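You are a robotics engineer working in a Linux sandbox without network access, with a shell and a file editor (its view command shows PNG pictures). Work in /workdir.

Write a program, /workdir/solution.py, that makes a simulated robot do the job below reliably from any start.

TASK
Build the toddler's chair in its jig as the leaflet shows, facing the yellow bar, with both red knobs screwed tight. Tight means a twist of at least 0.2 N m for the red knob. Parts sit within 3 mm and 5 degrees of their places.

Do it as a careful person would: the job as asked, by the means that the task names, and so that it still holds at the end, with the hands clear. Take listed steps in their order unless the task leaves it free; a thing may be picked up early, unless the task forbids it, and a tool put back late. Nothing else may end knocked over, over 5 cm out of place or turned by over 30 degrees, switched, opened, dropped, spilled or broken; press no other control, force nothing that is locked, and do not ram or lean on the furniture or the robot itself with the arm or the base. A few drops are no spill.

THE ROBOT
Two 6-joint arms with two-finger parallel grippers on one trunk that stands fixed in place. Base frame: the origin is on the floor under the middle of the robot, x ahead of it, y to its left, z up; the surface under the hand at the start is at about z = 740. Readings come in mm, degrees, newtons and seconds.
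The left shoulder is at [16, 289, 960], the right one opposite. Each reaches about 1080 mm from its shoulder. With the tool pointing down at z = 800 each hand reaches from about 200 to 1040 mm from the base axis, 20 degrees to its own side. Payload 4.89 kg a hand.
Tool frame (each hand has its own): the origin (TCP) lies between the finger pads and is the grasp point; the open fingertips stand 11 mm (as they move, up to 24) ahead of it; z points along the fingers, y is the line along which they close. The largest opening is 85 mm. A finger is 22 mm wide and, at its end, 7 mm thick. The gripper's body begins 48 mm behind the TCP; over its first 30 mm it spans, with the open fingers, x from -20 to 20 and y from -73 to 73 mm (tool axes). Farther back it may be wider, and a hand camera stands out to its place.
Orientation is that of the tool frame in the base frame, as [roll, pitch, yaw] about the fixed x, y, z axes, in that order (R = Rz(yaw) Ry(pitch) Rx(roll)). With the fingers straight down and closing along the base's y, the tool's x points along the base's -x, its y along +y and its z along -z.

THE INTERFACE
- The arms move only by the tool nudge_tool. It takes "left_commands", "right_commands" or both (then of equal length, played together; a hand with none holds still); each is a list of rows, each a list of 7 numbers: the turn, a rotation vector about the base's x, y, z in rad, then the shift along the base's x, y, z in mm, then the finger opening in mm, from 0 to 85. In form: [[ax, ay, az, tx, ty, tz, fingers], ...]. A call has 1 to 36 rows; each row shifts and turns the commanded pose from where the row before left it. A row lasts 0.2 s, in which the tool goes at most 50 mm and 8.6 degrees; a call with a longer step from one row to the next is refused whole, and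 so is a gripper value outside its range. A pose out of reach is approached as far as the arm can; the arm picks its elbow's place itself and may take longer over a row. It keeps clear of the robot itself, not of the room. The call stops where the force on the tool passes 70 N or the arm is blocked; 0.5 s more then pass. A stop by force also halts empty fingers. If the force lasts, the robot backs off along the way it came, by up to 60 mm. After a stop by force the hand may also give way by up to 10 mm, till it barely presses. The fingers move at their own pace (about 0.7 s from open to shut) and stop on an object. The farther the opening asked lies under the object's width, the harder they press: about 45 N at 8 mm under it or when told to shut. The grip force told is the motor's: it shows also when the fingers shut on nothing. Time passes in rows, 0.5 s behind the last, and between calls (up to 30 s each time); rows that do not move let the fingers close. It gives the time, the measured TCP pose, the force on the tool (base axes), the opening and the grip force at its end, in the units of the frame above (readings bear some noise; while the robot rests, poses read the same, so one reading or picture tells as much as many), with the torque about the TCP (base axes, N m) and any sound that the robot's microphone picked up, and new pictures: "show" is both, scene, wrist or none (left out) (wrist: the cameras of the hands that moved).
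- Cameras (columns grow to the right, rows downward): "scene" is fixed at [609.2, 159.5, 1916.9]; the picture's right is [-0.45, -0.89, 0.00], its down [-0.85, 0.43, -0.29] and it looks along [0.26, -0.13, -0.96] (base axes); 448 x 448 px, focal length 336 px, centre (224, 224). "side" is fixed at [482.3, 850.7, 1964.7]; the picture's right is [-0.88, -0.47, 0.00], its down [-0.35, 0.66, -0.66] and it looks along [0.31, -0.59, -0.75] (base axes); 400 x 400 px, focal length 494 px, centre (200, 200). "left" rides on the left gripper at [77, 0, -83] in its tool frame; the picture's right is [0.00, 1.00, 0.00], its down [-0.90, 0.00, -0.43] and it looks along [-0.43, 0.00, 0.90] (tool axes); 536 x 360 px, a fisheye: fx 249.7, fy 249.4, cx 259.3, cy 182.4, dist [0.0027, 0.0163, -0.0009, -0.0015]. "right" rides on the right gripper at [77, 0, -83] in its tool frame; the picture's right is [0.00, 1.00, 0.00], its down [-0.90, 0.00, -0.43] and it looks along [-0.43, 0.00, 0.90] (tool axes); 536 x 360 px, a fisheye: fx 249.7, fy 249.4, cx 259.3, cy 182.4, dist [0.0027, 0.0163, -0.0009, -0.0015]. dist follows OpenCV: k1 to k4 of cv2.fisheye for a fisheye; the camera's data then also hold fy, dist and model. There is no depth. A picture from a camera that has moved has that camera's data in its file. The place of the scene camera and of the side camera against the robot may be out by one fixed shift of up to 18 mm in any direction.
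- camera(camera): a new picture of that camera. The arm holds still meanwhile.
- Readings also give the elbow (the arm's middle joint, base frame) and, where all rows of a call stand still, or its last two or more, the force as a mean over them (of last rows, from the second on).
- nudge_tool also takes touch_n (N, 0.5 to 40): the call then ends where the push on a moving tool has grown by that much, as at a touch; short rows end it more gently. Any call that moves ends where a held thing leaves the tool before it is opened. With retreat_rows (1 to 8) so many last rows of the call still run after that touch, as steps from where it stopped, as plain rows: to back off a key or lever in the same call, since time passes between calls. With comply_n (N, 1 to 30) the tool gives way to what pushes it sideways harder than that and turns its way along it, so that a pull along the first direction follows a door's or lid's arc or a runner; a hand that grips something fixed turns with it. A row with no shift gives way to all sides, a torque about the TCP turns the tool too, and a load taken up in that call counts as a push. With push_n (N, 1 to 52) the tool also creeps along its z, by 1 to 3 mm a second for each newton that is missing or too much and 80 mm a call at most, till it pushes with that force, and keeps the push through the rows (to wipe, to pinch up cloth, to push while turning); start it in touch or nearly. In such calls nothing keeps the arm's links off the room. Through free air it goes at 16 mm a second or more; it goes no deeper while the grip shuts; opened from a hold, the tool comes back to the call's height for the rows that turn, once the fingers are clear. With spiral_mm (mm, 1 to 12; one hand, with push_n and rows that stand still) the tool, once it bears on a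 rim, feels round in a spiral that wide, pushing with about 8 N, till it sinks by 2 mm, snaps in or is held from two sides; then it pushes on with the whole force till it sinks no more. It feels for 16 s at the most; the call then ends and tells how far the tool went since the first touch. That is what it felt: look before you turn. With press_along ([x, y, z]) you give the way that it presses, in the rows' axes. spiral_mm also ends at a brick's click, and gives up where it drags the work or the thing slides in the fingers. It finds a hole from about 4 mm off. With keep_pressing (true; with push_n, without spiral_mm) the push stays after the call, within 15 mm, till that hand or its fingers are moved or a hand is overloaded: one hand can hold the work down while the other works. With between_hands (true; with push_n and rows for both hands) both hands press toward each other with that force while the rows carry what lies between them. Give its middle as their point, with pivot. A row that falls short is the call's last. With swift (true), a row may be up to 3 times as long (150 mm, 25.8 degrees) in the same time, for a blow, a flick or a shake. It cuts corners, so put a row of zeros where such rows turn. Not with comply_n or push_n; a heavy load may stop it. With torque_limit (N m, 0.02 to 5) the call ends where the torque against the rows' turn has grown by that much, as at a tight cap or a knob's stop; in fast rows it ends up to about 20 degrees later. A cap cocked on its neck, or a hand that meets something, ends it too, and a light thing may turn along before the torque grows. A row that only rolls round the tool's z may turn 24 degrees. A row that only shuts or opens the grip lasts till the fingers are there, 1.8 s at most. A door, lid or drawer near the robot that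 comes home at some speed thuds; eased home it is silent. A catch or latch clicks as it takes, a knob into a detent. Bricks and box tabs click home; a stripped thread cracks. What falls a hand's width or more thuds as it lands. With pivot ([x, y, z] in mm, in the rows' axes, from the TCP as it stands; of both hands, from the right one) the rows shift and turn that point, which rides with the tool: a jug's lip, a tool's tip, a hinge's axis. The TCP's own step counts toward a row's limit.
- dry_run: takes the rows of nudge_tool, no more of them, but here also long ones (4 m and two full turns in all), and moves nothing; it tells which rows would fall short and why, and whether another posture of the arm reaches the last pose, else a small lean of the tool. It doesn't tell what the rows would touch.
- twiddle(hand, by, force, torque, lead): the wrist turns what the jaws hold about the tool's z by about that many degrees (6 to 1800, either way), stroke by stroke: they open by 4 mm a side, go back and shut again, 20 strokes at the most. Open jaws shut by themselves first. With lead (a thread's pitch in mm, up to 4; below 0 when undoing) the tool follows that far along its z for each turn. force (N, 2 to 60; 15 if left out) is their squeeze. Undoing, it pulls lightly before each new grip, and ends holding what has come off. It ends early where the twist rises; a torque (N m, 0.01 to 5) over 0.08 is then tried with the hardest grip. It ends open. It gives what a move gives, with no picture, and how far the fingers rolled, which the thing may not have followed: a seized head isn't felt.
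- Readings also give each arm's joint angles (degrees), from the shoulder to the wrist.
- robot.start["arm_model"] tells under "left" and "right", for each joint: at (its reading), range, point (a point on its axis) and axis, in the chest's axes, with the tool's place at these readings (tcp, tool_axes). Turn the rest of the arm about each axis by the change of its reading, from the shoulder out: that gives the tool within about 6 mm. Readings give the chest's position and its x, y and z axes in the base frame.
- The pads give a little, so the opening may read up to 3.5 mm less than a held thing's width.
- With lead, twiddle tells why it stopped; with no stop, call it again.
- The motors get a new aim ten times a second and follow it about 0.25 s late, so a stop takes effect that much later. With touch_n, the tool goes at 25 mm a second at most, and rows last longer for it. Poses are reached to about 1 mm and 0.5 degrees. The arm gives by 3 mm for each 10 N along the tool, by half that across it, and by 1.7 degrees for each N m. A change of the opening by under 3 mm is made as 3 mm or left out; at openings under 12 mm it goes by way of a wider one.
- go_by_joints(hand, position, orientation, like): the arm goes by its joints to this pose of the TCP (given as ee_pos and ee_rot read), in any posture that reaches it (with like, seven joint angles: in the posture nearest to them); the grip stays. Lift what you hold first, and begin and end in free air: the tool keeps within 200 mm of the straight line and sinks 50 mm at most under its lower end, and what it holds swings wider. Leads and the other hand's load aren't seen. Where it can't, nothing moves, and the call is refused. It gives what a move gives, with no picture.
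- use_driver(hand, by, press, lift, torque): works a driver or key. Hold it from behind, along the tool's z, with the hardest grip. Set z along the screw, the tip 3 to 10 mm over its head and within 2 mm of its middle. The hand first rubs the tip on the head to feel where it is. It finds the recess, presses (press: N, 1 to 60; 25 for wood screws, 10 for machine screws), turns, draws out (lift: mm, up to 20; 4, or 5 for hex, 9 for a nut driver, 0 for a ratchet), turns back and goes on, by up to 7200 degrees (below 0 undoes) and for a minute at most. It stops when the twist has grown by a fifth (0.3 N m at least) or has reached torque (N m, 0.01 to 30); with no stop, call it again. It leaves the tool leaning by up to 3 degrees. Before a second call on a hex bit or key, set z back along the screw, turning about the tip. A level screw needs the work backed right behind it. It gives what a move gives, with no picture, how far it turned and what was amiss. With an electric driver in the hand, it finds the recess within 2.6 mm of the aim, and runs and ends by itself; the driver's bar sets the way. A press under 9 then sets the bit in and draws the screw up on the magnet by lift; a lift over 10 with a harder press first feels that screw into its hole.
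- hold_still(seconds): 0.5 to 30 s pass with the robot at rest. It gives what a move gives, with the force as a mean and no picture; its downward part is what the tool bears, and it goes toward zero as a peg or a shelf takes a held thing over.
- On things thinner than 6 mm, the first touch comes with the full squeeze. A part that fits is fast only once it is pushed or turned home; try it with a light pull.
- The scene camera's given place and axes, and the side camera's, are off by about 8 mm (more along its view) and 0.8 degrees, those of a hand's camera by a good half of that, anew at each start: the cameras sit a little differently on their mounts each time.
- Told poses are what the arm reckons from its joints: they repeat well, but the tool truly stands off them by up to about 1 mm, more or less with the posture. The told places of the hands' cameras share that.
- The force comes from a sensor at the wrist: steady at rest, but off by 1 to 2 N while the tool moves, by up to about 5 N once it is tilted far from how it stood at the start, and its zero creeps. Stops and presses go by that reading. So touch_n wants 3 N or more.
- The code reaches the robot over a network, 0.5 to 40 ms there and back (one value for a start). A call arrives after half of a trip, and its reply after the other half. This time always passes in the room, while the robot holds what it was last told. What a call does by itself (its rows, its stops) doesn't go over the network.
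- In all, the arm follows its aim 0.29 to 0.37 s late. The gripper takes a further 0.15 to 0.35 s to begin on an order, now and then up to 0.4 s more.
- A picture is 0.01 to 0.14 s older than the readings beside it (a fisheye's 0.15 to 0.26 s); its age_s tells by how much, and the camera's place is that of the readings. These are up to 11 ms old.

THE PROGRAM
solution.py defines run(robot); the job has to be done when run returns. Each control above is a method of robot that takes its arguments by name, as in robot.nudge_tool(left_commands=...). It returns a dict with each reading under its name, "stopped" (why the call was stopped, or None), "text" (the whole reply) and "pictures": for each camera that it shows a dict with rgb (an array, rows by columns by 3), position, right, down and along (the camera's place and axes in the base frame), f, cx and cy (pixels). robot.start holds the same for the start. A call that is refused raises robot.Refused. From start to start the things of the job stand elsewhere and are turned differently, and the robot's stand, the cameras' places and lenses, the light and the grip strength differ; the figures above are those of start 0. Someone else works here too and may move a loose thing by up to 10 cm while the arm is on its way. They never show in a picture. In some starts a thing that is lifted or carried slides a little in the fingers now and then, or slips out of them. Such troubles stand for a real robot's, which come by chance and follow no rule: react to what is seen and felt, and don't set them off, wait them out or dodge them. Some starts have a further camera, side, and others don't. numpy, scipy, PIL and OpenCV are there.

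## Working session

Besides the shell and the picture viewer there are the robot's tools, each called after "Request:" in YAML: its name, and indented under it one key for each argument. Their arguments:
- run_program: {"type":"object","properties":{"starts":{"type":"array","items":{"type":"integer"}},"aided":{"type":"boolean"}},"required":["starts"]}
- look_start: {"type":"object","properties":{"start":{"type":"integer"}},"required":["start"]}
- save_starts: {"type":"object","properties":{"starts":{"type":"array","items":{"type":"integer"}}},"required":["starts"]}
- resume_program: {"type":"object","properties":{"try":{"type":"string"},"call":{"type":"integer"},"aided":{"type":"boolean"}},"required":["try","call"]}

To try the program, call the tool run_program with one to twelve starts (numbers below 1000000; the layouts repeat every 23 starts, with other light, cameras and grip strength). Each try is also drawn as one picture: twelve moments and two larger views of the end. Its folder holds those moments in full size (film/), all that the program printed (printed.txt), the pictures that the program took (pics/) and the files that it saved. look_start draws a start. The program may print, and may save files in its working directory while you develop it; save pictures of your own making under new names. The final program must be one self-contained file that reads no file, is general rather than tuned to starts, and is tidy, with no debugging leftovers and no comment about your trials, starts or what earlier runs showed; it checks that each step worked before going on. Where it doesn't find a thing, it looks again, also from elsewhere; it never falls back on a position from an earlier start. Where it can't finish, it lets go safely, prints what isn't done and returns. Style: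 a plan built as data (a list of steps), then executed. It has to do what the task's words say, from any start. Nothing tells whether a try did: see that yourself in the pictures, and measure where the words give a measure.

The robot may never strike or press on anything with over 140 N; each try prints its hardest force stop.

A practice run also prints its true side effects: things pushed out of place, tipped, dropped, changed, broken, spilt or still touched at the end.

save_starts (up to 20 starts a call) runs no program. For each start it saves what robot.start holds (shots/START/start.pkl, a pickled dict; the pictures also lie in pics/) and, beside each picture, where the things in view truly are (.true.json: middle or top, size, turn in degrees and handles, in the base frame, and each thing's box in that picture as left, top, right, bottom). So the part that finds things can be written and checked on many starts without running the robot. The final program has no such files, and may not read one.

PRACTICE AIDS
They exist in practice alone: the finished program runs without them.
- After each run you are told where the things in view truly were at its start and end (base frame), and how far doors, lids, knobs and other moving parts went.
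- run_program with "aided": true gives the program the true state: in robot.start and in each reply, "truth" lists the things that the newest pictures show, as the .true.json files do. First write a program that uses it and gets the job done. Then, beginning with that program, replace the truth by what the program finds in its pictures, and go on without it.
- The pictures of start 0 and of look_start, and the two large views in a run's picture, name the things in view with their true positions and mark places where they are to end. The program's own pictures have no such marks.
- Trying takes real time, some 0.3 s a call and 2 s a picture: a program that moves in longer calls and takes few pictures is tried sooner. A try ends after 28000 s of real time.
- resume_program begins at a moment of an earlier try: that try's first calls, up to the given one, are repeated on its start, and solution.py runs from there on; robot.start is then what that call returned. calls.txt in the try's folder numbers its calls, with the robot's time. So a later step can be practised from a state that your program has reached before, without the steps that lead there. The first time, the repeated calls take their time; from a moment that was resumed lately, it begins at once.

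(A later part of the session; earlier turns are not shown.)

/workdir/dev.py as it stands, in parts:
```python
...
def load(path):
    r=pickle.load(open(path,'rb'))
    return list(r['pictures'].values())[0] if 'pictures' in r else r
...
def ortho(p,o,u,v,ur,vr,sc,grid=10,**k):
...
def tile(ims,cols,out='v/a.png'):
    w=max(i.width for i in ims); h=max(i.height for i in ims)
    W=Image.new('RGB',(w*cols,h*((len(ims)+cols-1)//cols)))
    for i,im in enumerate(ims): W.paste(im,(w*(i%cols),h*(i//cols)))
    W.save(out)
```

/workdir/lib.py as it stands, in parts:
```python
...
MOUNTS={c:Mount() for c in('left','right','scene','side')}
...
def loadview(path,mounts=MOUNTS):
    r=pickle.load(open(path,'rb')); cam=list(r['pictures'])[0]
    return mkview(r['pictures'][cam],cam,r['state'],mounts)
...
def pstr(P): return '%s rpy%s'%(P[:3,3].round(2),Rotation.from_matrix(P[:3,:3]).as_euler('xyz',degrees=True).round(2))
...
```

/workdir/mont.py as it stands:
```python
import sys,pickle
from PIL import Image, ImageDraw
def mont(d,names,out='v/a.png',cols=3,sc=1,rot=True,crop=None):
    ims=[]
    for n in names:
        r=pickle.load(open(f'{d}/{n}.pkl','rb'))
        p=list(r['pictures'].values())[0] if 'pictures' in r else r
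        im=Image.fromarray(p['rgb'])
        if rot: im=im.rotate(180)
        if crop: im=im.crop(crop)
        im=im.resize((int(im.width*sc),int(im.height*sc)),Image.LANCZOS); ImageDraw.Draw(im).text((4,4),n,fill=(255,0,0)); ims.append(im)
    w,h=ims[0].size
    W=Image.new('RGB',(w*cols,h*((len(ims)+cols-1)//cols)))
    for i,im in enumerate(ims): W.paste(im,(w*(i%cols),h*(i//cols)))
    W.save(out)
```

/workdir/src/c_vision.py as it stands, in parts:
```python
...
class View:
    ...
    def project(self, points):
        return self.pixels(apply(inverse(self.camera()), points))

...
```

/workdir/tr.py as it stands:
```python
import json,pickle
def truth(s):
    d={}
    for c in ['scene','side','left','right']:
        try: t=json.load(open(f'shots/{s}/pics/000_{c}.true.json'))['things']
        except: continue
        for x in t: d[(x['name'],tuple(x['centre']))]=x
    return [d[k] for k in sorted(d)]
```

```bash
cd /workdir && cat runs/016_start0/log.txt | grep -v 828.0 | cut -c1-170; tail -1 runs/016_start0/calls.txt
```

```text
539s r swing-110 [894.4, -92.0, 1110.6] [179.5, 45.0, 145.0] F [-1.0, -1.5, 0.6] T [0.23, -0.15, 0.19] g 26.8 44.3  
544s r swing110 [898.8, -102.6, 1110.7] [-180.0, 44.8, -104.7] F [-0.2, 2.4, 0.1] T [-0.26, -0.05, -0.08] g 26.4 44.7  
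548s r swing-110 [894.8, -92.2, 1110.6] [179.9, 45.2, 145.3] F [-1.0, -2.4, 0.9] T [0.23, -0.03, 0.22] g 26.4 44.4  
554s r swing110 [898.7, -103.2, 1110.3] [179.8, 45.2, -105.0] F [-0.2, 2.2, 0.4] T [-0.28, -0.04, -0.07] g 26.4 44.5  
557s r swing-110 [894.2, -92.1, 1110.2] [179.4, 45.1, 144.9] F [-0.8, -1.9, 0.6] T [0.2, -0.14, 0.19] g 26.4 44.4  
563s r swing110 [898.3, -102.9, 1111.0] [179.7, 45.0, -104.6] F [0.1, 2.1, 1.7] T [-0.26, -0.05, -0.06] g 26.8 44.9  
566s r swing-110 [894.8, -92.2, 1110.9] [179.5, 45.0, 145.1] F [-2.0, -2.0, 0.6] T [0.25, -0.13, 0.25] g 26.8 44.2  
572s r swing110 [898.3, -102.8, 1110.5] [179.5, 45.1, -104.9] F [-0.1, 2.4, 0.9] T [-0.16, -0.08, -0.05] g 26.8 44.9  
576s r swing-110 [894.4, -92.6, 1110.4] [179.5, 45.2, 144.8] F [-0.5, -1.3, 0.7] T [0.35, -0.21, 0.2] g 26.8 45.2  
581s r swing110 [898.0, -103.3, 1110.1] [179.9, 45.0, -104.6] F [-0.1, 2.1, 0.7] T [-0.28, -0.04, -0.07] g 26.4 45.2  
585s r swing-110 [893.4, -92.5, 1109.9] [179.4, 45.1, 145.0] F [-1.3, -1.2, 0.6] T [0.3, -0.1, 0.21] g 26.4 44.7  
590s r swing110 [898.2, -103.0, 1110.4] [179.6, 45.0, -104.7] F [-0.2, 2.2, 1.1] T [-0.25, -0.07, -0.08] g 26.8 44.6  
594s r swing-110 [893.7, -92.3, 1110.3] [179.4, 45.2, 144.9] F [-1.6, -1.3, 0.8] T [0.25, -0.05, 0.2] g 26.8 44.8  
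599s r swing110 [898.6, -103.3, 1110.9] [180.0, 44.9, -104.4] F [-0.3, 2.3, 0.7] T [-0.25, -0.05, -0.09] g 26.0 44.5  
603s r swing-110 [894.1, -92.6, 1110.7] [179.5, 44.9, 145.1] F [-0.7, -1.8, 0.6] T [0.24, -0.08, 0.21] g 26.0 44.5  
608s r swing110 [898.1, -103.2, 1110.5] [179.8, 45.2, -104.9] F [0.2, 1.8, 0.0] T [-0.17, -0.03, -0.04] g 26.8 44.9  
612s r swing-110 [893.8, -92.3, 1110.5] [179.6, 45.1, 145.0] F [-1.1, -2.3, 0.8] T [0.33, -0.08, 0.26] g 26.8 45.3  
618s r swing110 [897.7, -103.5, 1110.5] [179.9, 45.1, -104.8] F [-0.2, 2.4, 0.5] T [-0.29, -0.03, -0.08] g 26.8 44.6  
622s r swing-110 [894.4, -92.3, 1110.3] [179.4, 44.9, 145.0] F [-1.0, -1.6, 0.0] T [0.27, -0.18, 0.23] g 26.8 44.4  
627s r swing110 [898.2, -103.1, 1110.6] [179.6, 45.0, -104.8] F [-0.1, 2.3, 0.5] T [-0.27, -0.04, -0.07] g 26.0 45.2  
631s r swing-110 [894.1, -92.5, 1110.5] [179.5, 45.0, 145.1] F [-1.5, -1.9, 1.0] T [0.21, -0.04, 0.22] g 26.0 44.9  
636s r swing110 [898.3, -102.9, 1110.6] [179.4, 45.0, -105.2] F [-0.3, 2.1, 0.2] T [-0.21, -0.04, -0.08] g 26.8 45.0  
640s r swing-110 [894.1, -92.0, 1110.8] [179.3, 45.1, 144.9] F [-0.3, -1.1, 0.4] T [0.28, -0.15, 0.17] g 26.8 44.7  
645s r swing110 [898.3, -103.4, 1110.9] [179.7, 45.0, -104.9] F [-0.5, 2.0, 0.7] T [-0.23, -0.07, -0.11] g 26.8 44.7  
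649s r swing-110 [894.1, -92.2, 1110.7] [179.6, 45.0, 145.2] F [-1.4, -2.1, 1.0] T [0.24, -0.09, 0.23] g 26.8 44.2  
   TRUE red knob [900.0, -96.0, 1094.0] 30.0 0 [1081.0, 1106.0]
654s r swing110 [898.3, -103.0, 1110.3] [179.7, 45.1, -104.6] F [-0.2, 2.2, 0.4] T [-0.22, -0.06, -0.08] g 26.8 44.8  
658s r swing-110 [894.2, -92.2, 1110.3] [179.6, 45.0, 145.0] F [-0.9, -1.8, 0.6] T [0.28, -0.1, 0.2] g 26.8 44.7  
   TRUE red knob [900.0, -96.0, 1093.0] -80.0 0 [1081.0, 1106.0]
664s r swing110 [898.5, -103.3, 1110.1] [179.6, 44.9, -104.8] F [-0.3, 2.0, 0.2] T [-0.22, -0.05, -0.09] g 26.8 44.9  
668s r swing-110 [894.0, -92.6, 1110.2] [179.4, 45.0, 144.8] F [-0.8, -2.0, 0.0] T [0.27, -0.11, 0.22] g 26.8 44.8  
   TRUE red knob [900.0, -97.0, 1093.0] 170.0 0 [1080.0, 1105.0]
673s r swing110 [898.8, -103.7, 1110.8] [179.9, 45.1, -104.6] F [-0.4, 1.8, 0.7] T [-0.24, -0.04, -0.09] g 26.8 45.2  
674s r swing-11 [896.6, -102.7, 1110.8] [180.0, 45.1, -115.8] F [-0.1, 1.5, 0.4] T [-0.2, -0.04, -0.07] g 26.8 44.8  
676s r swing-11 [895.6, -102.4, 1110.9] [179.9, 45.2, -126.5] F [-0.3, 1.0, 0.0] T [-0.12, -0.15, -0.13] g 26.8 44.6  
677s r swing-11 [894.7, -101.5, 1110.7] [179.8, 45.2, -137.6] F [-0.5, 0.5, 0.8] T [-0.11, -0.06, -0.08] g 26.8 44.8  
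679s r swing-11 [893.9, -100.3, 1110.5] [179.8, 45.2, -148.6] F [-0.7, 0.3, 0.6] T [-0.11, -0.09, -0.09] g 26.8 45.0  
680s r swing-11 [893.3, -99.4, 1110.6] [179.7, 45.2, -159.7] F [-0.9, -0.3, 0.9] T [0.0, -0.06, -0.01] g 26.8 44.5  
682s r swing-11 [893.1, -97.8, 1110.7] [179.8, 45.2, -170.7] F [-1.0, -1.0, 0.9] T [0.09, -0.06, 0.07] g 26.8 45.0  
683s r swing-11 [893.0, -96.3, 1110.7] [179.7, 45.2, 178.2] F [-1.4, -1.2, 0.6] T [0.08, -0.13, 0.1] g 26.8 44.4  
684s r swing-11 [893.1, -94.9, 1110.7] [179.8, 45.2, 167.3] F [-0.8, -2.1, 0.7] T [0.13, -0.1, 0.17] g 26.8 44.5  
686s r swing-11 [893.2, -93.2, 1110.5] [179.8, 45.2, 156.3] F [-1.2, -2.4, 0.9] T [0.25, -0.1, 0.24] g 26.8 44.8  
687s r swing-11 [894.4, -92.2, 1110.5] [179.8, 45.1, 145.3] F [-1.1, -1.9, 0.6] T [0.22, -0.07, 0.2] g 26.8 45.1  
   TRUE red knob [900.0, -96.0, 1093.0] 60.0 0 [1080.0, 1105.0]
692s r swing110 [898.1, -103.2, 1110.2] [179.8, 45.1, -104.7] F [-0.4, 2.2, 0.1] T [-0.19, -0.05, -0.09] g 26.0 44.9  
694s r swing-11 [897.2, -102.5, 1110.0] [179.6, 45.0, -115.7] F [-0.6, 1.3, 0.5] T [-0.2, -0.07, -0.08] g 26.0 45.4  
695s r swing-11 [895.9, -101.8, 1110.5] [179.6, 45.1, -126.9] F [-0.4, 1.3, 0.3] T [-0.15, -0.06, -0.11] g 26.0 44.8  
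697s r swing-11 [895.4, -101.2, 1110.1] [179.4, 45.1, -137.9] F [-0.7, 1.1, 0.8] T [-0.15, -0.01, -0.11] g 26.0 44.8  
698s r swing-11 [894.2, -100.2, 1110.1] [179.4, 45.2, -149.1] F [-0.7, 0.1, 0.7] T [-0.02, -0.03, -0.03] g 26.0 44.9  
700s r swing-11 [893.4, -99.0, 1110.3] [179.4, 45.1, -160.0] F [-0.7, -0.1, 0.6] T [0.0, 0.0, 0.02] g 26.0 45.1  
702s r swing-11 [893.4, -97.1, 1110.4] [179.5, 45.1, -170.9] F [-1.6, -0.8, 0.7] T [0.1, -0.08, 0.09] g 26.0 44.8  
703s r swing-11 [892.9, -96.2, 1110.5] [179.5, 45.2, 178.4] F [-1.7, -0.2, 0.7] T [0.22, 0.03, 0.18] g 26.0 45.2  
705s r swing-11 [893.2, -94.4, 1110.9] [179.6, 45.0, 167.5] F [-1.3, -1.8, 0.9] T [0.22, 0.01, 0.36] g 26.0 44.9  
   TRUE red knob [900.0, -96.0, 1093.0] -28.0 0 [1081.0, 1106.0]
706s r swing-11 [893.4, -93.7, 1111.0] [179.8, 45.0, 156.9] F [-1.9, -1.7, 0.8] T [0.23, 0.07, 0.38] g 26.0 45.3  
   TRUE red knob [900.0, -96.0, 1093.0] -38.0 0 [1081.0, 1106.0]
709s r swing-11 [894.4, -92.6, 1110.8] [179.8, 45.2, 146.0] F [-2.4, -2.4, 1.8] T [0.26, -0.07, 0.53] g 26.0 44.9  
   TRUE red knob [900.0, -97.0, 1093.0] -49.0 1 [1081.0, 1106.0]
   TRUE red knob [900.0, -97.0, 1093.0] -49.0 1 [1081.0, 1106.0]
714s r swing110 [898.8, -103.3, 1110.6] [179.5, 45.0, -104.8] F [0.1, 2.3, 1.7] T [-0.23, 0.0, -0.04] g 26.8 44.7  
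718s r swing-110 [895.7, -96.1, 1115.4] [179.5, 45.8, 145.0] F [0.7, -3.5, 1.2] T [0.16, -0.15, 0.2] g 9.6 0.5 stopped in row 16 (right hand): the held thing left the too
   TRUE red knob [884.0, -89.0, 1094.0] -55.0 4 [1080.0, 1108.0]
723s r swing110 [899.2, -106.1, 1114.6] [179.6, 45.7, -104.9] F [-0.3, 2.2, 0.2] T [-0.21, -0.03, -0.05] g 26.8 44.7  
725s r swing-11 [897.6, -105.8, 1114.8] [179.0, 45.7, -115.6] F [-1.3, 0.1, 0.7] T [-0.12, 0.06, 0.26] g 26.8 44.3  
726s r swing-11 [896.7, -104.7, 1115.7] [179.5, 45.5, -126.6] F [-1.1, -0.4, 0.6] T [-0.23, -0.07, 0.12] g 26.0 44.4  
728s r swing-11 [895.9, -104.6, 1115.4] [179.6, 45.5, -137.6] F [-1.8, -0.8, 3.2] T [-0.16, -0.06, 0.05] g 25.6 44.8  
729s r swing-11 [894.6, -103.6, 1116.0] [179.7, 45.7, -148.6] F [-1.0, -1.8, 2.9] T [-0.24, -0.13, 0.11] g 24.0 44.4  
730s r swing-11 [894.6, -102.2, 1115.2] [179.1, 45.7, -160.2] F [-2.2, -1.2, 2.8] T [-0.02, -0.09, -0.07] g 9.6 0.2 stopped in row 4 (right hand): the held thing left the
732s r swing-11 [894.4, -100.7, 1115.4] [179.0, 45.6, -170.9] F [-1.8, -0.1, 1.3] T [0.03, -0.03, -0.02] g 9.2 0.1  
733s r swing-11 [893.7, -99.8, 1116.0] [178.8, 45.6, 177.5] F [-2.4, -1.1, 2.0] T [0.17, -0.12, 0.11] g 9.2 0.1  
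734s r swing-11 [894.1, -97.9, 1115.9] [179.3, 45.4, 167.1] F [-2.0, -0.6, 1.2] T [0.19, -0.07, 0.14] g 9.2 0.3  
736s r swing-11 [893.9, -96.6, 1115.7] [179.0, 45.9, 155.8] F [-1.7, -0.9, 3.2] T [0.29, -0.07, 0.22] g 9.2 0.3  
737s r swing-11 [894.8, -95.6, 1115.5] [178.8, 45.8, 144.8] F [-2.5, -0.9, 1.0] T [0.23, -0.13, 0.21] g 9.2 0.0  
   TRUE red knob [928.0, -96.0, 1091.0] -54.0 6 [1077.0, 1106.0]
743s r swing110 [899.7, -106.5, 1115.1] [178.9, 45.7, -105.1] F [-0.5, 2.6, 0.6] T [-0.25, -0.04, -0.06] g 26.8 44.7  
744s r swing-11 [897.4, -106.0, 1115.6] [178.8, 45.7, -115.9] F [-1.5, 0.5, 0.7] T [-0.16, 0.14, 0.28] g 26.8 45.2  
746s r swing-11 [896.7, -106.2, 1116.0] [179.4, 45.7, -126.4] F [-1.2, -0.5, 2.8] T [-0.11, -0.1, 0.11] g 26.0 45.1  
747s r swing-11 [895.4, -104.9, 1115.9] [179.6, 45.7, -137.2] F [-1.4, -0.9, 3.0] T [-0.14, -0.11, 0.08] g 25.6 45.1  
748s r swing-11 [894.7, -103.7, 1116.7] [179.6, 45.7, -148.5] F [-1.6, -1.5, 3.4] T [-0.05, -0.09, 0.04] g 23.6 44.7  
749s r swing-11 [894.8, -102.5, 1115.4] [178.9, 45.7, -160.3] F [-2.1, -0.6, 1.8] T [0.0, -0.17, -0.1] g 10.4 0.2 stopped in row 4 (right hand): the held thing left the t
751s r swing-11 [893.8, -100.9, 1115.8] [178.9, 45.7, -171.0] F [-2.2, -0.6, 1.2] T [0.08, -0.06, 0.03] g 10.4 0.0  
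752s r swing-11 [893.5, -100.1, 1116.1] [178.7, 45.7, 177.5] F [-1.8, -0.9, 1.6] T [0.15, -0.08, 0.09] g 10.4 0.1  
754s r swing-11 [893.7, -97.7, 1115.9] [179.2, 45.9, 167.0] F [-2.4, -1.3, 1.5] T [0.18, -0.11, 0.15] g 10.4 0.1  
755s r swing-11 [893.9, -97.0, 1116.1] [178.8, 45.9, 155.7] F [-1.7, -0.3, 2.7] T [0.2, -0.15, 0.15] g 10.4 0.2  
757s r swing-11 [894.8, -95.8, 1115.8] [178.6, 45.9, 144.8] F [-2.0, -1.2, 0.9] T [0.25, -0.07, 0.2] g 10.4 0.0  
   TRUE red knob [928.0, -96.0, 1091.0] -55.0 6 [1077.0, 1106.0]
762s r swing110 [899.6, -106.3, 1115.3] [179.2, 45.7, -105.1] F [-0.3, 2.4, 0.7] T [-0.27, -0.04, -0.07] g 26.8 45.1  
764s r swing-11 [897.5, -106.6, 1115.5] [178.8, 45.6, -115.8] F [-1.6, 0.3, 1.1] T [-0.13, 0.06, 0.22] g 26.8 45.2  
765s r swing-11 [896.5, -105.4, 1116.0] [179.3, 45.6, -126.4] F [-1.4, 0.2, 1.2] T [-0.18, -0.08, 0.04] g 26.0 45.3  
766s r swing-11 [896.0, -105.4, 1116.1] [179.4, 45.5, -137.8] F [-1.4, -0.4, 0.4] T [-0.15, -0.12, 0.08] g 25.6 45.0  
768s r swing-11 [895.1, -104.2, 1116.8] [179.3, 45.8, -148.7] F [-1.6, -1.6, 2.5] T [-0.12, -0.21, 0.02] g 23.6 44.6  
769s r swing-11 [894.4, -103.4, 1115.7] [178.9, 45.9, -160.3] F [-1.9, -1.0, 2.7] T [0.02, -0.1, -0.06] g 10.4 0.0 stopped in row 4 (right hand): the held thing left the 
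770s r swing-11 [893.7, -101.9, 1116.1] [178.7, 45.9, -171.5] F [-2.0, -0.5, 1.1] T [0.08, -0.1, 0.01] g 10.4 0.1  
772s r swing-11 [893.0, -100.9, 1116.7] [178.8, 46.3, 177.8] F [-2.0, -1.0, 1.9] T [0.16, -0.11, 0.1] g 10.4 0.0  
773s r swing-11 [893.3, -98.9, 1116.3] [178.9, 46.3, 166.5] F [-1.8, -0.7, 3.6] T [0.21, -0.06, 0.14] g 10.4 0.2  
775s r swing-11 [893.9, -97.7, 1116.4] [178.6, 45.8, 155.7] F [-2.3, -0.9, 1.3] T [0.24, -0.09, 0.2] g 10.4 0.2  
776s r swing-11 [894.3, -96.9, 1115.9] [179.0, 45.8, 144.9] F [-2.2, -1.6, 1.4] T [0.27, -0.09, 0.21] g 10.4 0.1  
   TRUE red knob [927.0, -95.0, 1091.0] -55.0 6 [1077.0, 1106.0]
781s r swing110 [899.5, -107.5, 1115.9] [178.9, 46.0, -105.1] F [-0.1, 2.4, 1.0] T [-0.22, -0.07, -0.06] g 26.4 44.8  
783s r swing-11 [897.6, -107.5, 1116.5] [179.0, 46.0, -115.9] F [-0.9, 0.9, 1.2] T [-0.26, -0.08, 0.07] g 26.4 44.7  
784s r swing-11 [896.1, -107.4, 1116.9] [179.3, 46.1, -126.3] F [-1.2, -0.1, 2.9] T [-0.16, -0.17, 0.07] g 25.2 44.3  
786s r swing-11 [895.3, -107.1, 1117.4] [179.3, 46.3, -138.1] F [-1.1, 0.2, 2.0] T [-0.12, -0.05, -0.13] g 10.4 0.1 stopped in row 4 (right hand): the held thing left the
787s r swing-11 [895.0, -105.9, 1117.5] [179.2, 46.4, -148.9] F [-1.8, -0.5, 2.8] T [-0.06, -0.14, -0.13] g 10.4 0.3  
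789s r swing-11 [894.1, -104.3, 1117.9] [179.0, 46.4, -160.3] F [-1.9, -0.2, 1.5] T [0.01, -0.05, -0.04] g 10.4 0.0  
790s r swing-11 [893.4, -102.8, 1117.5] [178.8, 46.3, -171.1] F [-1.5, -0.4, 1.1] T [0.07, -0.01, 0.01] g 10.4 0.0  
792s r swing-11 [893.7, -102.0, 1117.6] [179.2, 46.1, 177.8] F [-1.9, -0.6, 1.6] T [0.13, -0.06, 0.07] g 10.4 0.5  
793s r swing-11 [893.1, -100.2, 1117.9] [179.1, 46.4, 166.8] F [-2.1, -0.8, 3.1] T [0.21, -0.13, 0.14] g 10.4 0.4  
795s r swing-11 [893.9, -98.6, 1117.8] [178.9, 46.4, 155.9] F [-2.3, -1.3, 1.4] T [0.23, -0.06, 0.18] g 10.0 0.1  
796s r swing-11 [894.4, -97.8, 1117.1] [179.3, 46.3, 145.1] F [-1.9, -1.8, 1.2] T [0.26, -0.06, 0.21] g 10.0 0.1  
   TRUE red knob [926.0, -95.0, 1091.0] -55.0 6 [1077.0, 1106.0]
801s r swing110 [899.5, -108.5, 1117.0] [179.1, 46.4, -105.0] F [-0.8, 2.6, 1.4] T [-0.32, -0.05, -0.09] g 26.0 44.8  
537 801.2 s nudge_tool
```

```bash
cd /workdir && cat > /tmp/o.py <<'EOF'
import sys; sys.path.insert(0,'/workdir')
from dev import *
from tr import truth
ims=[]
for s in (22,14,15,12,6,10):
    st=pickle.load(open(f'shots/{s}/start.pkl','rb'))
    p=st['pictures']['side']
    im=ortho(p,(0,0,750),(0,-1,0),(1,0,0),(-700,560),(540,1340),0.62,grid=100)
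    d=ImageDraw.Draw(im); d.text((5,20),str(s),fill=(255,0,0))
    for t in truth(s):
        if t['foot_top_z'][0]==740 or 'seat' in t['name']:
            c=t['centre']; L,W=t['size'][:2]; a=np.radians(t['yaw']); u=np.array([np.cos(a),np.sin(a)]); v=np.array([-u[1],u[0]])
            P=[np.array(c[:2])+i*L/2*u+j*W/2*v for i,j in((1,1),(1,-1),(-1,-1),(-1,1),(1,1))]
            d.line([((-q[1]+700)*.62,(1340-q[0])*.62) for q in P],fill=(255,0,0))
    ims.append(im)
tile(ims,2)
for s in range(23):
    T=truth(s)
    print(s,' '.join('%s(%d,%d,%d)'%(t['name'].split()[1][:4],t['centre'][0],t['centre'][1],t['yaw']) for t in T if t['foot_top_z'][0] in(740,762)))
EOF
python /tmp/o.py
```

```text
0 chai(790,290,-90) side(659,-227,-60) side(662,-388,-20) cros(1027,189,-75) knob(784,-432,-90) knob(828,-443,-89) top(944,200,-83)
1 chai(790,290,-90) side(676,-239,-94) side(774,-240,-84) cros(1032,314,-91) knob(820,-418,-90) knob(868,-431,-68) top(961,232,-102)
2 chai(790,390,-90) side(655,-133,88) side(724,-185,-92) cros(1051,385,-87) knob(809,-333,-94) knob(860,-311,-89) top(958,414,-79)
3 chai(790,340,-90) side(645,-287,105) side(727,-233,-88) cros(1040,367,-93) knob(784,-382,-90) knob(844,-382,-90) top(948,297,-99)
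4 chai(790,340,-90) side(646,61,93) side(696,-213,-61) cros(1031,398,98) knob(807,-390,-79) knob(865,-364,-91) top(1046,18,173)
5 chai(790,340,-90) side(647,-404,92) side(713,-165,-140) cros(981,384,-107) knob(827,-386,-94) knob(874,-365,-93) top(919,180,171)
6 chai(790,440,-90) side(669,-85,-178) side(714,-295,-40) cros(941,419,96) knob(797,-296,-88) knob(869,-268,-79) top(1051,69,144)
7 chai(790,340,-90) side(667,-120,114) side(682,-481,147) cros(1024,404,103) knob(798,-390,-94) knob(844,-382,-90) top(935,312,-91)
8 chai(790,340,-90) side(685,-321,-95) side(689,-139,-43) cros(1001,429,-109) knob(798,-392,-85) knob(844,-382,-90) top(1061,66,146)
9 chai(790,290,-90) side(703,-534,9) side(736,-275,-102) cros(975,58,70) knob(784,-432,-90) knob(843,-433,-95) top(966,307,-85)
10 chai(790,290,-90) side(646,-105,78) side(1031,-370,-117) cros(1006,237,-90) knob(802,-441,-86) knob(850,-417,-86) top(945,340,-97)
11 chai(790,290,-90) side(633,-85,101) side(703,-321,129) cros(1046,-35,-21) knob(784,-432,-90) knob(874,-444,-92) top(961,354,-87)
12 chai(790,340,-90) side(650,-195,-79) side(1038,-142,179) cros(935,439,-88) knob(791,-396,-83) knob(854,-370,-88) top(1048,51,-104)
13 chai(790,340,-90) side(628,-139,-67) side(696,-306,-160) cros(1006,451,-109) knob(784,-382,-90) knob(853,-369,-107) top(1010,38,-113)
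14 chai(790,240,-90) side(705,-453,-155) side(1021,-192,92) cros(1039,-21,-158) knob(827,-479,-77) knob(874,-483,-91) top(975,259,-88)
15 chai(790,290,-90) side(629,-192,-93) side(690,-416,-76) cros(958,321,-43) knob(797,-420,-90) knob(853,-413,-113) top(1058,-73,-109)
16 chai(790,340,-90) side(624,-163,-82) side(683,-411,81) cros(1037,410,-91) knob(808,-382,-87) knob(873,-361,-97) top(1054,63,39)
17 chai(790,390,-90) side(738,-149,-90) side(782,-427,-170) cros(954,358,89) knob(829,-334,-103) knob(875,-315,-90) top(1048,95,161)
18 chai(790,340,-90) side(663,-171,94) side(718,-461,-12) cros(961,336,-77) knob(803,-370,-86) knob(877,-385,-92) top(983,46,75)
19 chai(790,440,-90) side(667,-92,-66) side(776,-378,-2) cros(952,447,84) knob(800,-282,-101) knob(866,-278,-83) top(1073,147,-69)
20 chai(790,340,-90) side(648,78,67) side(674,-219,-65) cros(1039,349,-90) knob(805,-390,-64) knob(869,-386,-81) top(963,353,-97)
21 chai(790,340,-90) side(674,-356,59) side(703,-173,-24) cros(1035,350,-90) knob(784,-382,-90) knob(829,-385,-101) top(994,307,-89)
22 chai(790,440,-90) side(727,-149,133) side(1020,123,-176) cros(804,321,169) knob(818,-285,-86) knob(876,-272,-89) top(978,453,-73)
```

View /workdir/v/a.png

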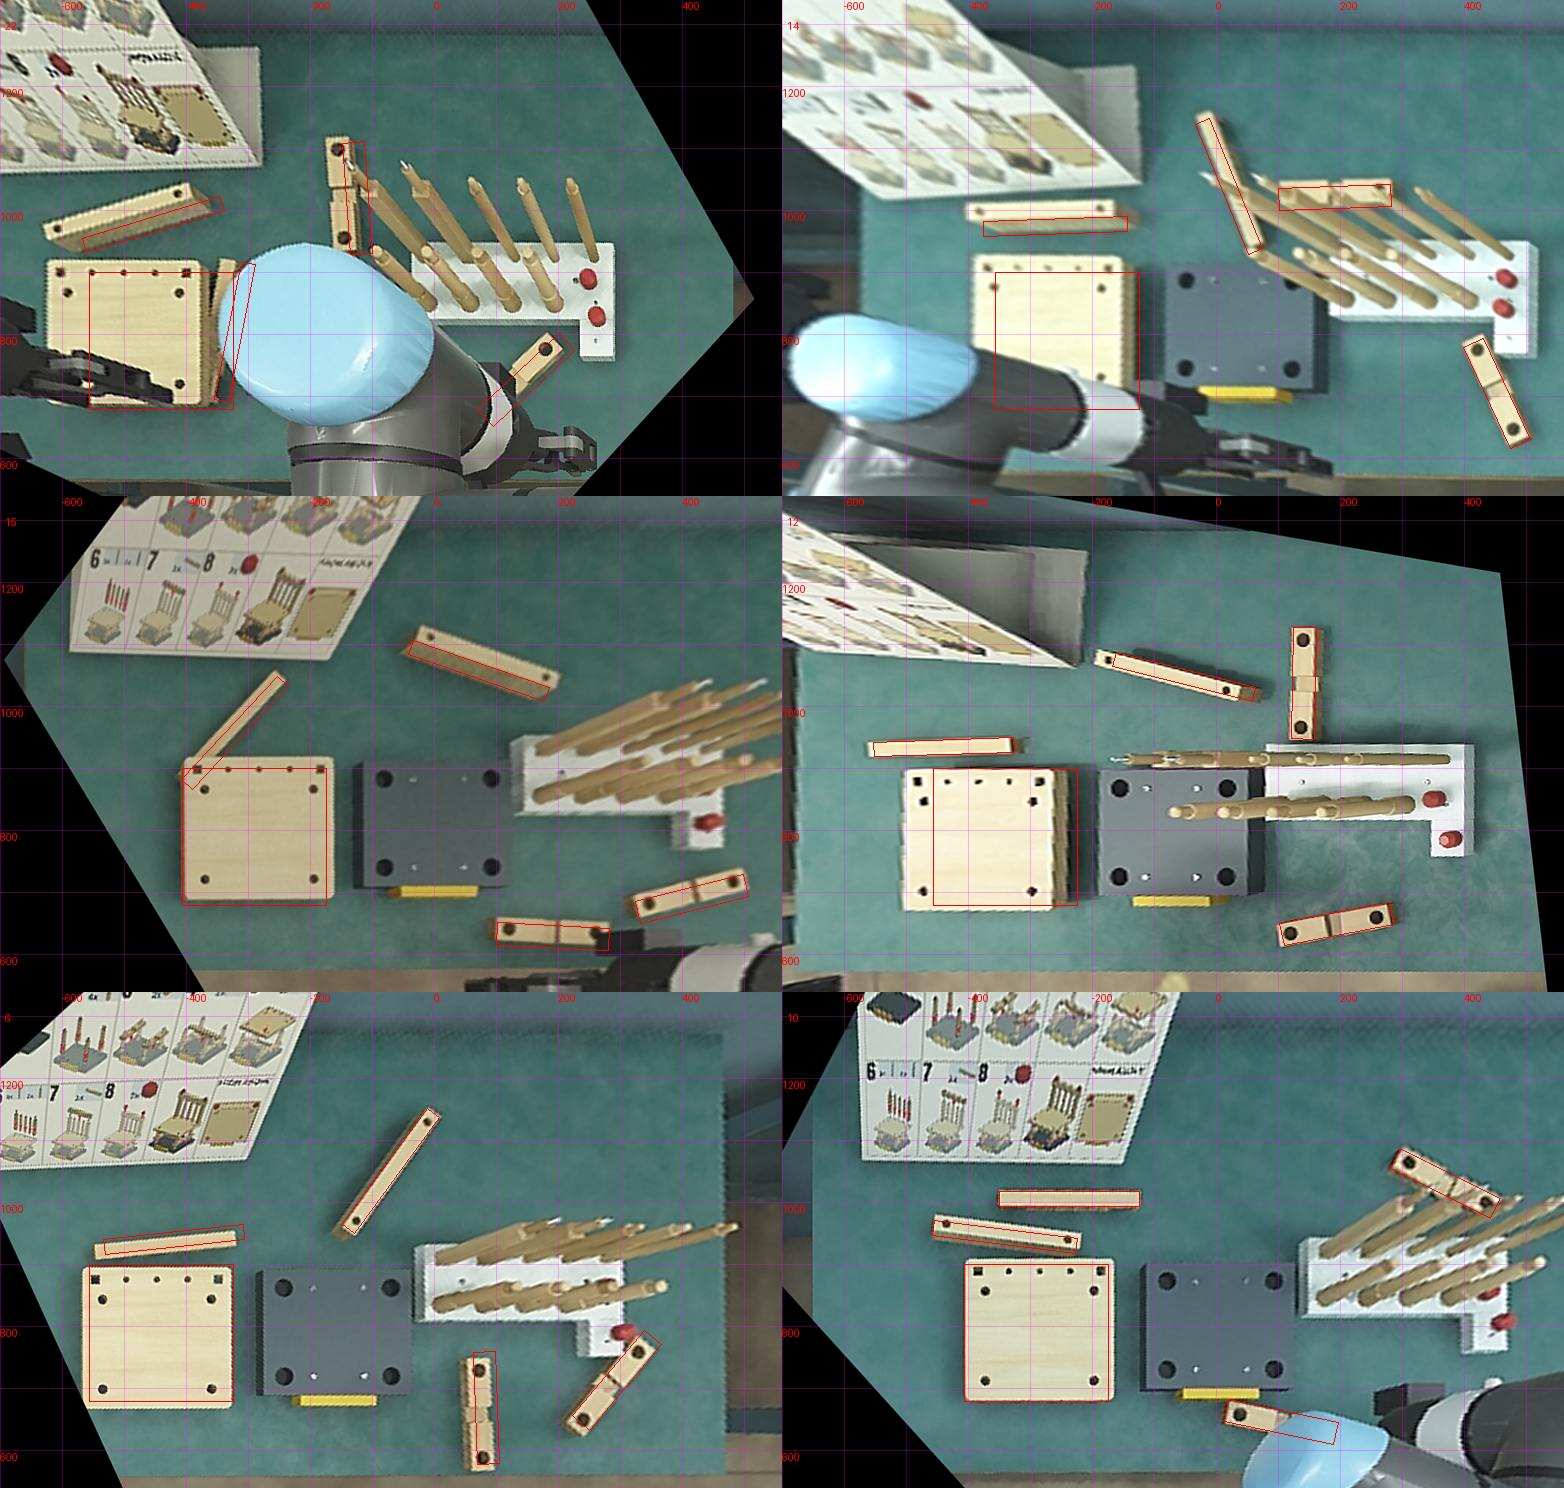

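```bash
cd /workdir && cat > /tmp/o.py <<'EOF'
import sys,os; sys.path.insert(0,'/workdir'); os.chdir('/workdir')
from lib import *
from dev import ortho
m=pickle.load(open('m0.pkl','rb')); print({k:(pstr(v) if isinstance(v,np.ndarray) else v) for k,v in m.items()} if isinstance(m,dict) else m)
EOF
python /tmp/o.py; python -c "
from mont import mont
mont('runs',['012_start0/p1_-429','013_start0/r0','012_start0/p1_-234','013_start0/r3'],cols=2,sc=1.8)"
```

```text
{'left': '[ 1.7  -0.41 -5.59] rpy[-0.57  0.32 -0.1 ]', 'right': '[-3.45 -2.71  1.73] rpy[-0.53 -0.25 -0.05]'}
```

View /workdir/v/a.png

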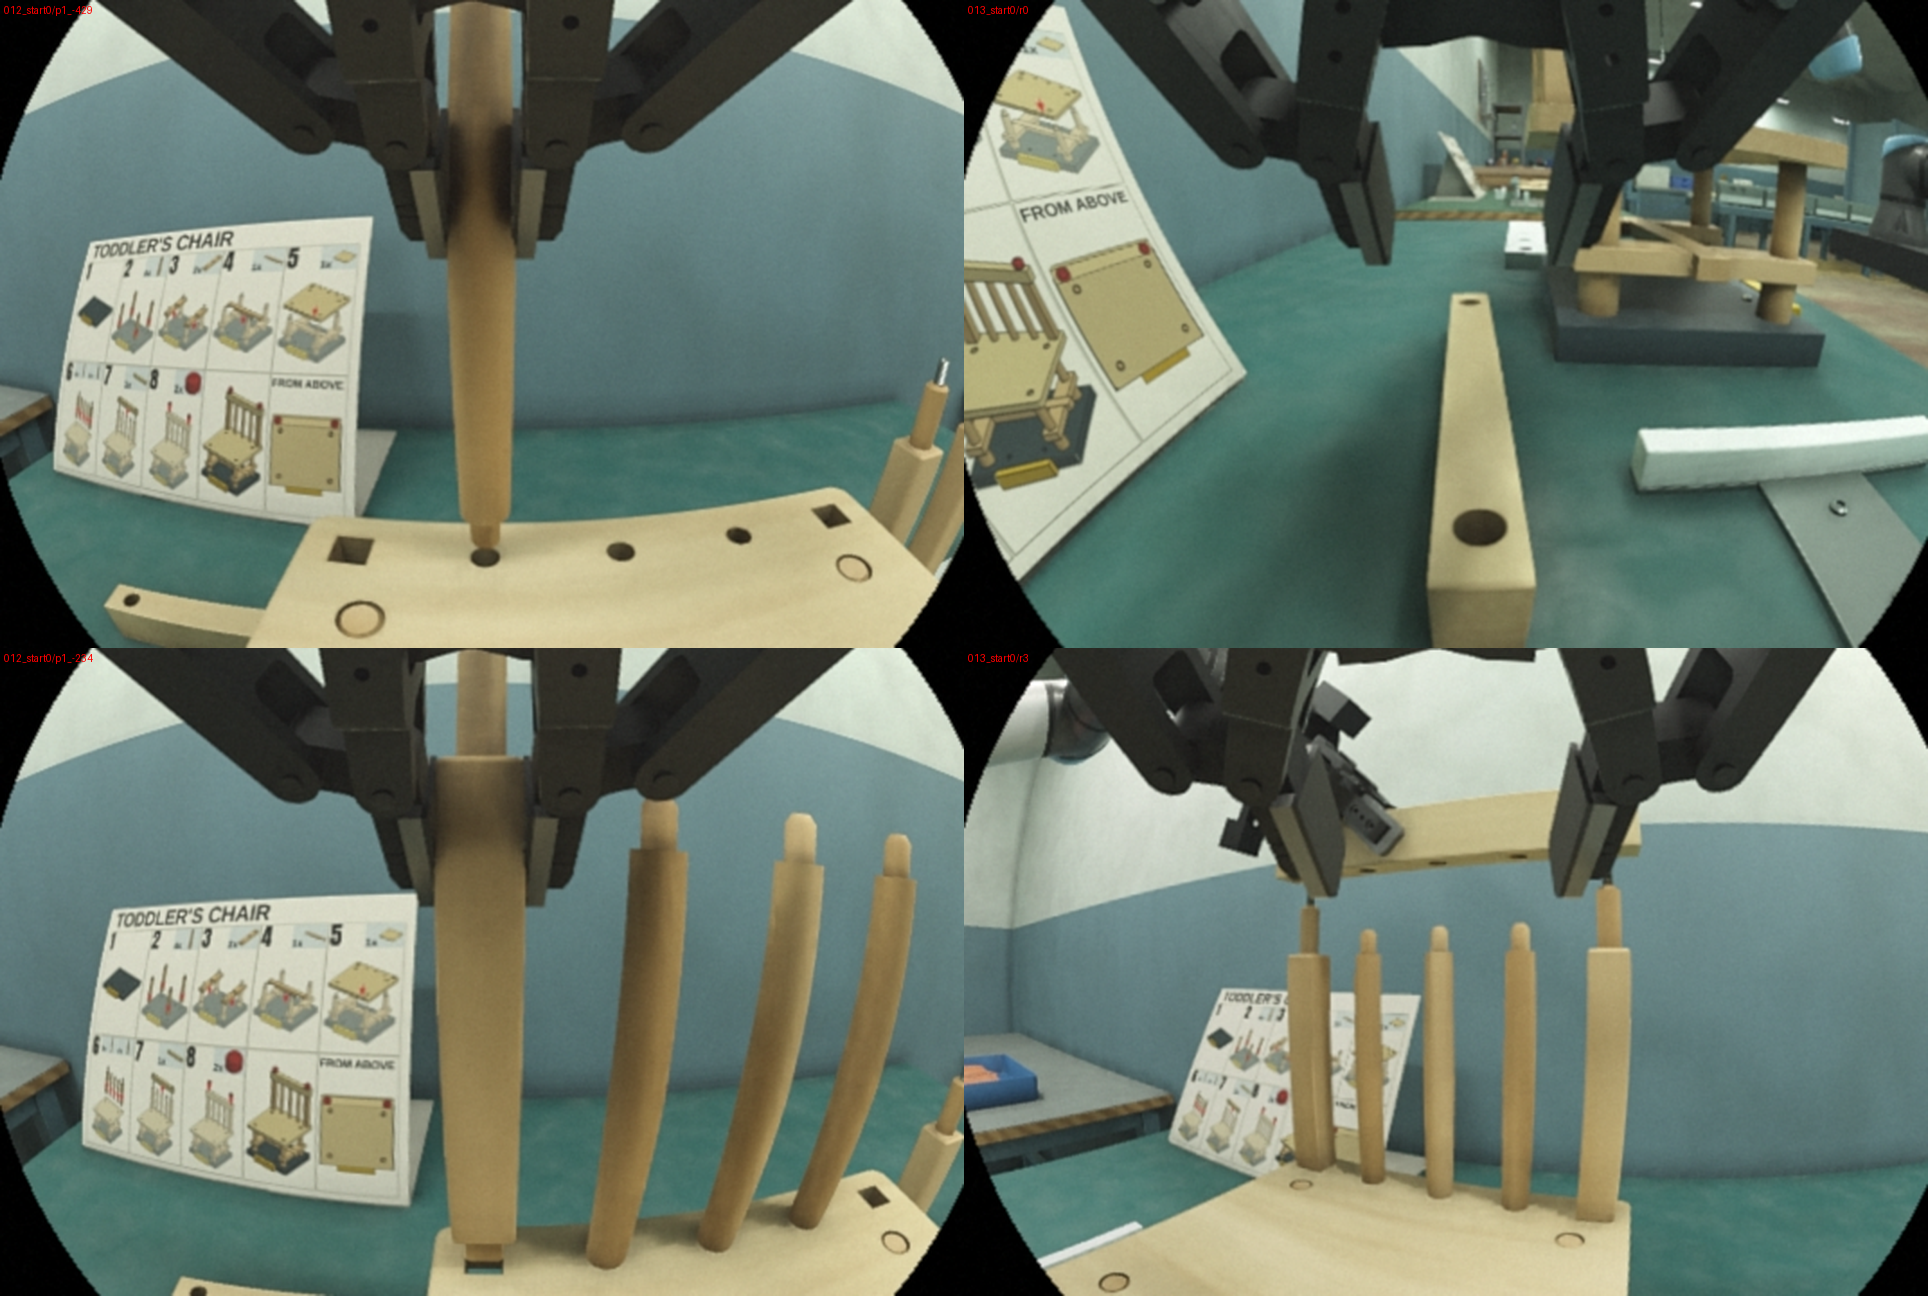

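```bash
cd /workdir && cat > /tmp/o.py <<'EOF'
import sys,os; sys.path.insert(0,'/workdir'); os.chdir('/workdir')
from lib import *
from scipy.optimize import least_squares
m=pickle.load(open('m0.pkl','rb'))
for k in m: MOUNTS[k].pose=m[k]
V={n:loadview('runs/%s.pkl'%p) for n,p in dict(a='012_start0/p1_-429',b='012_start0/p1_-234',c='013_start0/r0',d='013_start0/r3').items()}
def px(u,v): return np.array([535.5-u/1.8,359.5-v/1.8])
def tri(obs,z=None):
    f=lambda X: np.concatenate([V[n].project(np.array(X))-px(*p) for n,p in obs.items()]+([[X[2]-z]] if z else []))
    r=least_squares(f,[1000,200,750 if z else 900]); return r.x.round(1),np.abs(r.fun).max().round(1)
print('TL',tri(dict(a=(90,243),b=(112,259),d=(258,342))))
print('TR',tri(dict(a=(373,217),b=(417,246),d=(456,347))))
print('BL',tri(dict(a=(54,469),b=(81,499),d=(205,494))), tri(dict(a=(54,469),b=(81,499),d=(205,494)),741))
print('BR',tri(dict(b=(410,558),c=(283,374))))
print('foot rear',tri(dict(a=(396,431)),741),tri(dict(b=(433,452)),741))
print('rail end',tri(dict(c=(674,490)),740),tri(dict(c=(672,430)),762),tri(dict(c=(682,449)),762))
print('plate',tri(dict(c=(796,485)),743),tri(dict(c=(897,473)),743))
print('wall',tri(dict(a=(600,428)),740),tri(dict(b=(520,448)),740))
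EOF
python /tmp/o.py
```

```text
TL (array([1274.1,  641.6, 1005.1]), np.float64(1.3))
TR (array([1236.9,  171. , 1005.4]), np.float64(0.3))
BL (array([1089.4,  604. ,  737.5]), np.float64(1.0)) (array([1085.6,  597.5,  741. ]), np.float64(1.0))
BR (array([1085.6,  169.7,  742.8]), np.float64(0.2))
foot rear (array([1280.9,  171.4,  741. ]), np.float64(0.0)) (array([1281.9,  171.5,  741. ]), np.float64(0.0))
rail end (array([874.6, 242.7, 740. ]), np.float64(0.0)) (array([877.5, 232.4, 762. ]), np.float64(0.0)) (array([876.4, 245.3, 762. ]), np.float64(0.0))
plate (array([821.4, 247. , 743. ]), np.float64(0.0)) (array([762.2, 246.5, 743. ]), np.float64(0.0))
wall (array([1289.4,  -88.4,  740. ]), np.float64(0.0)) (array([1295.5,   59.3,  740. ]), np.float64(0.0))
```

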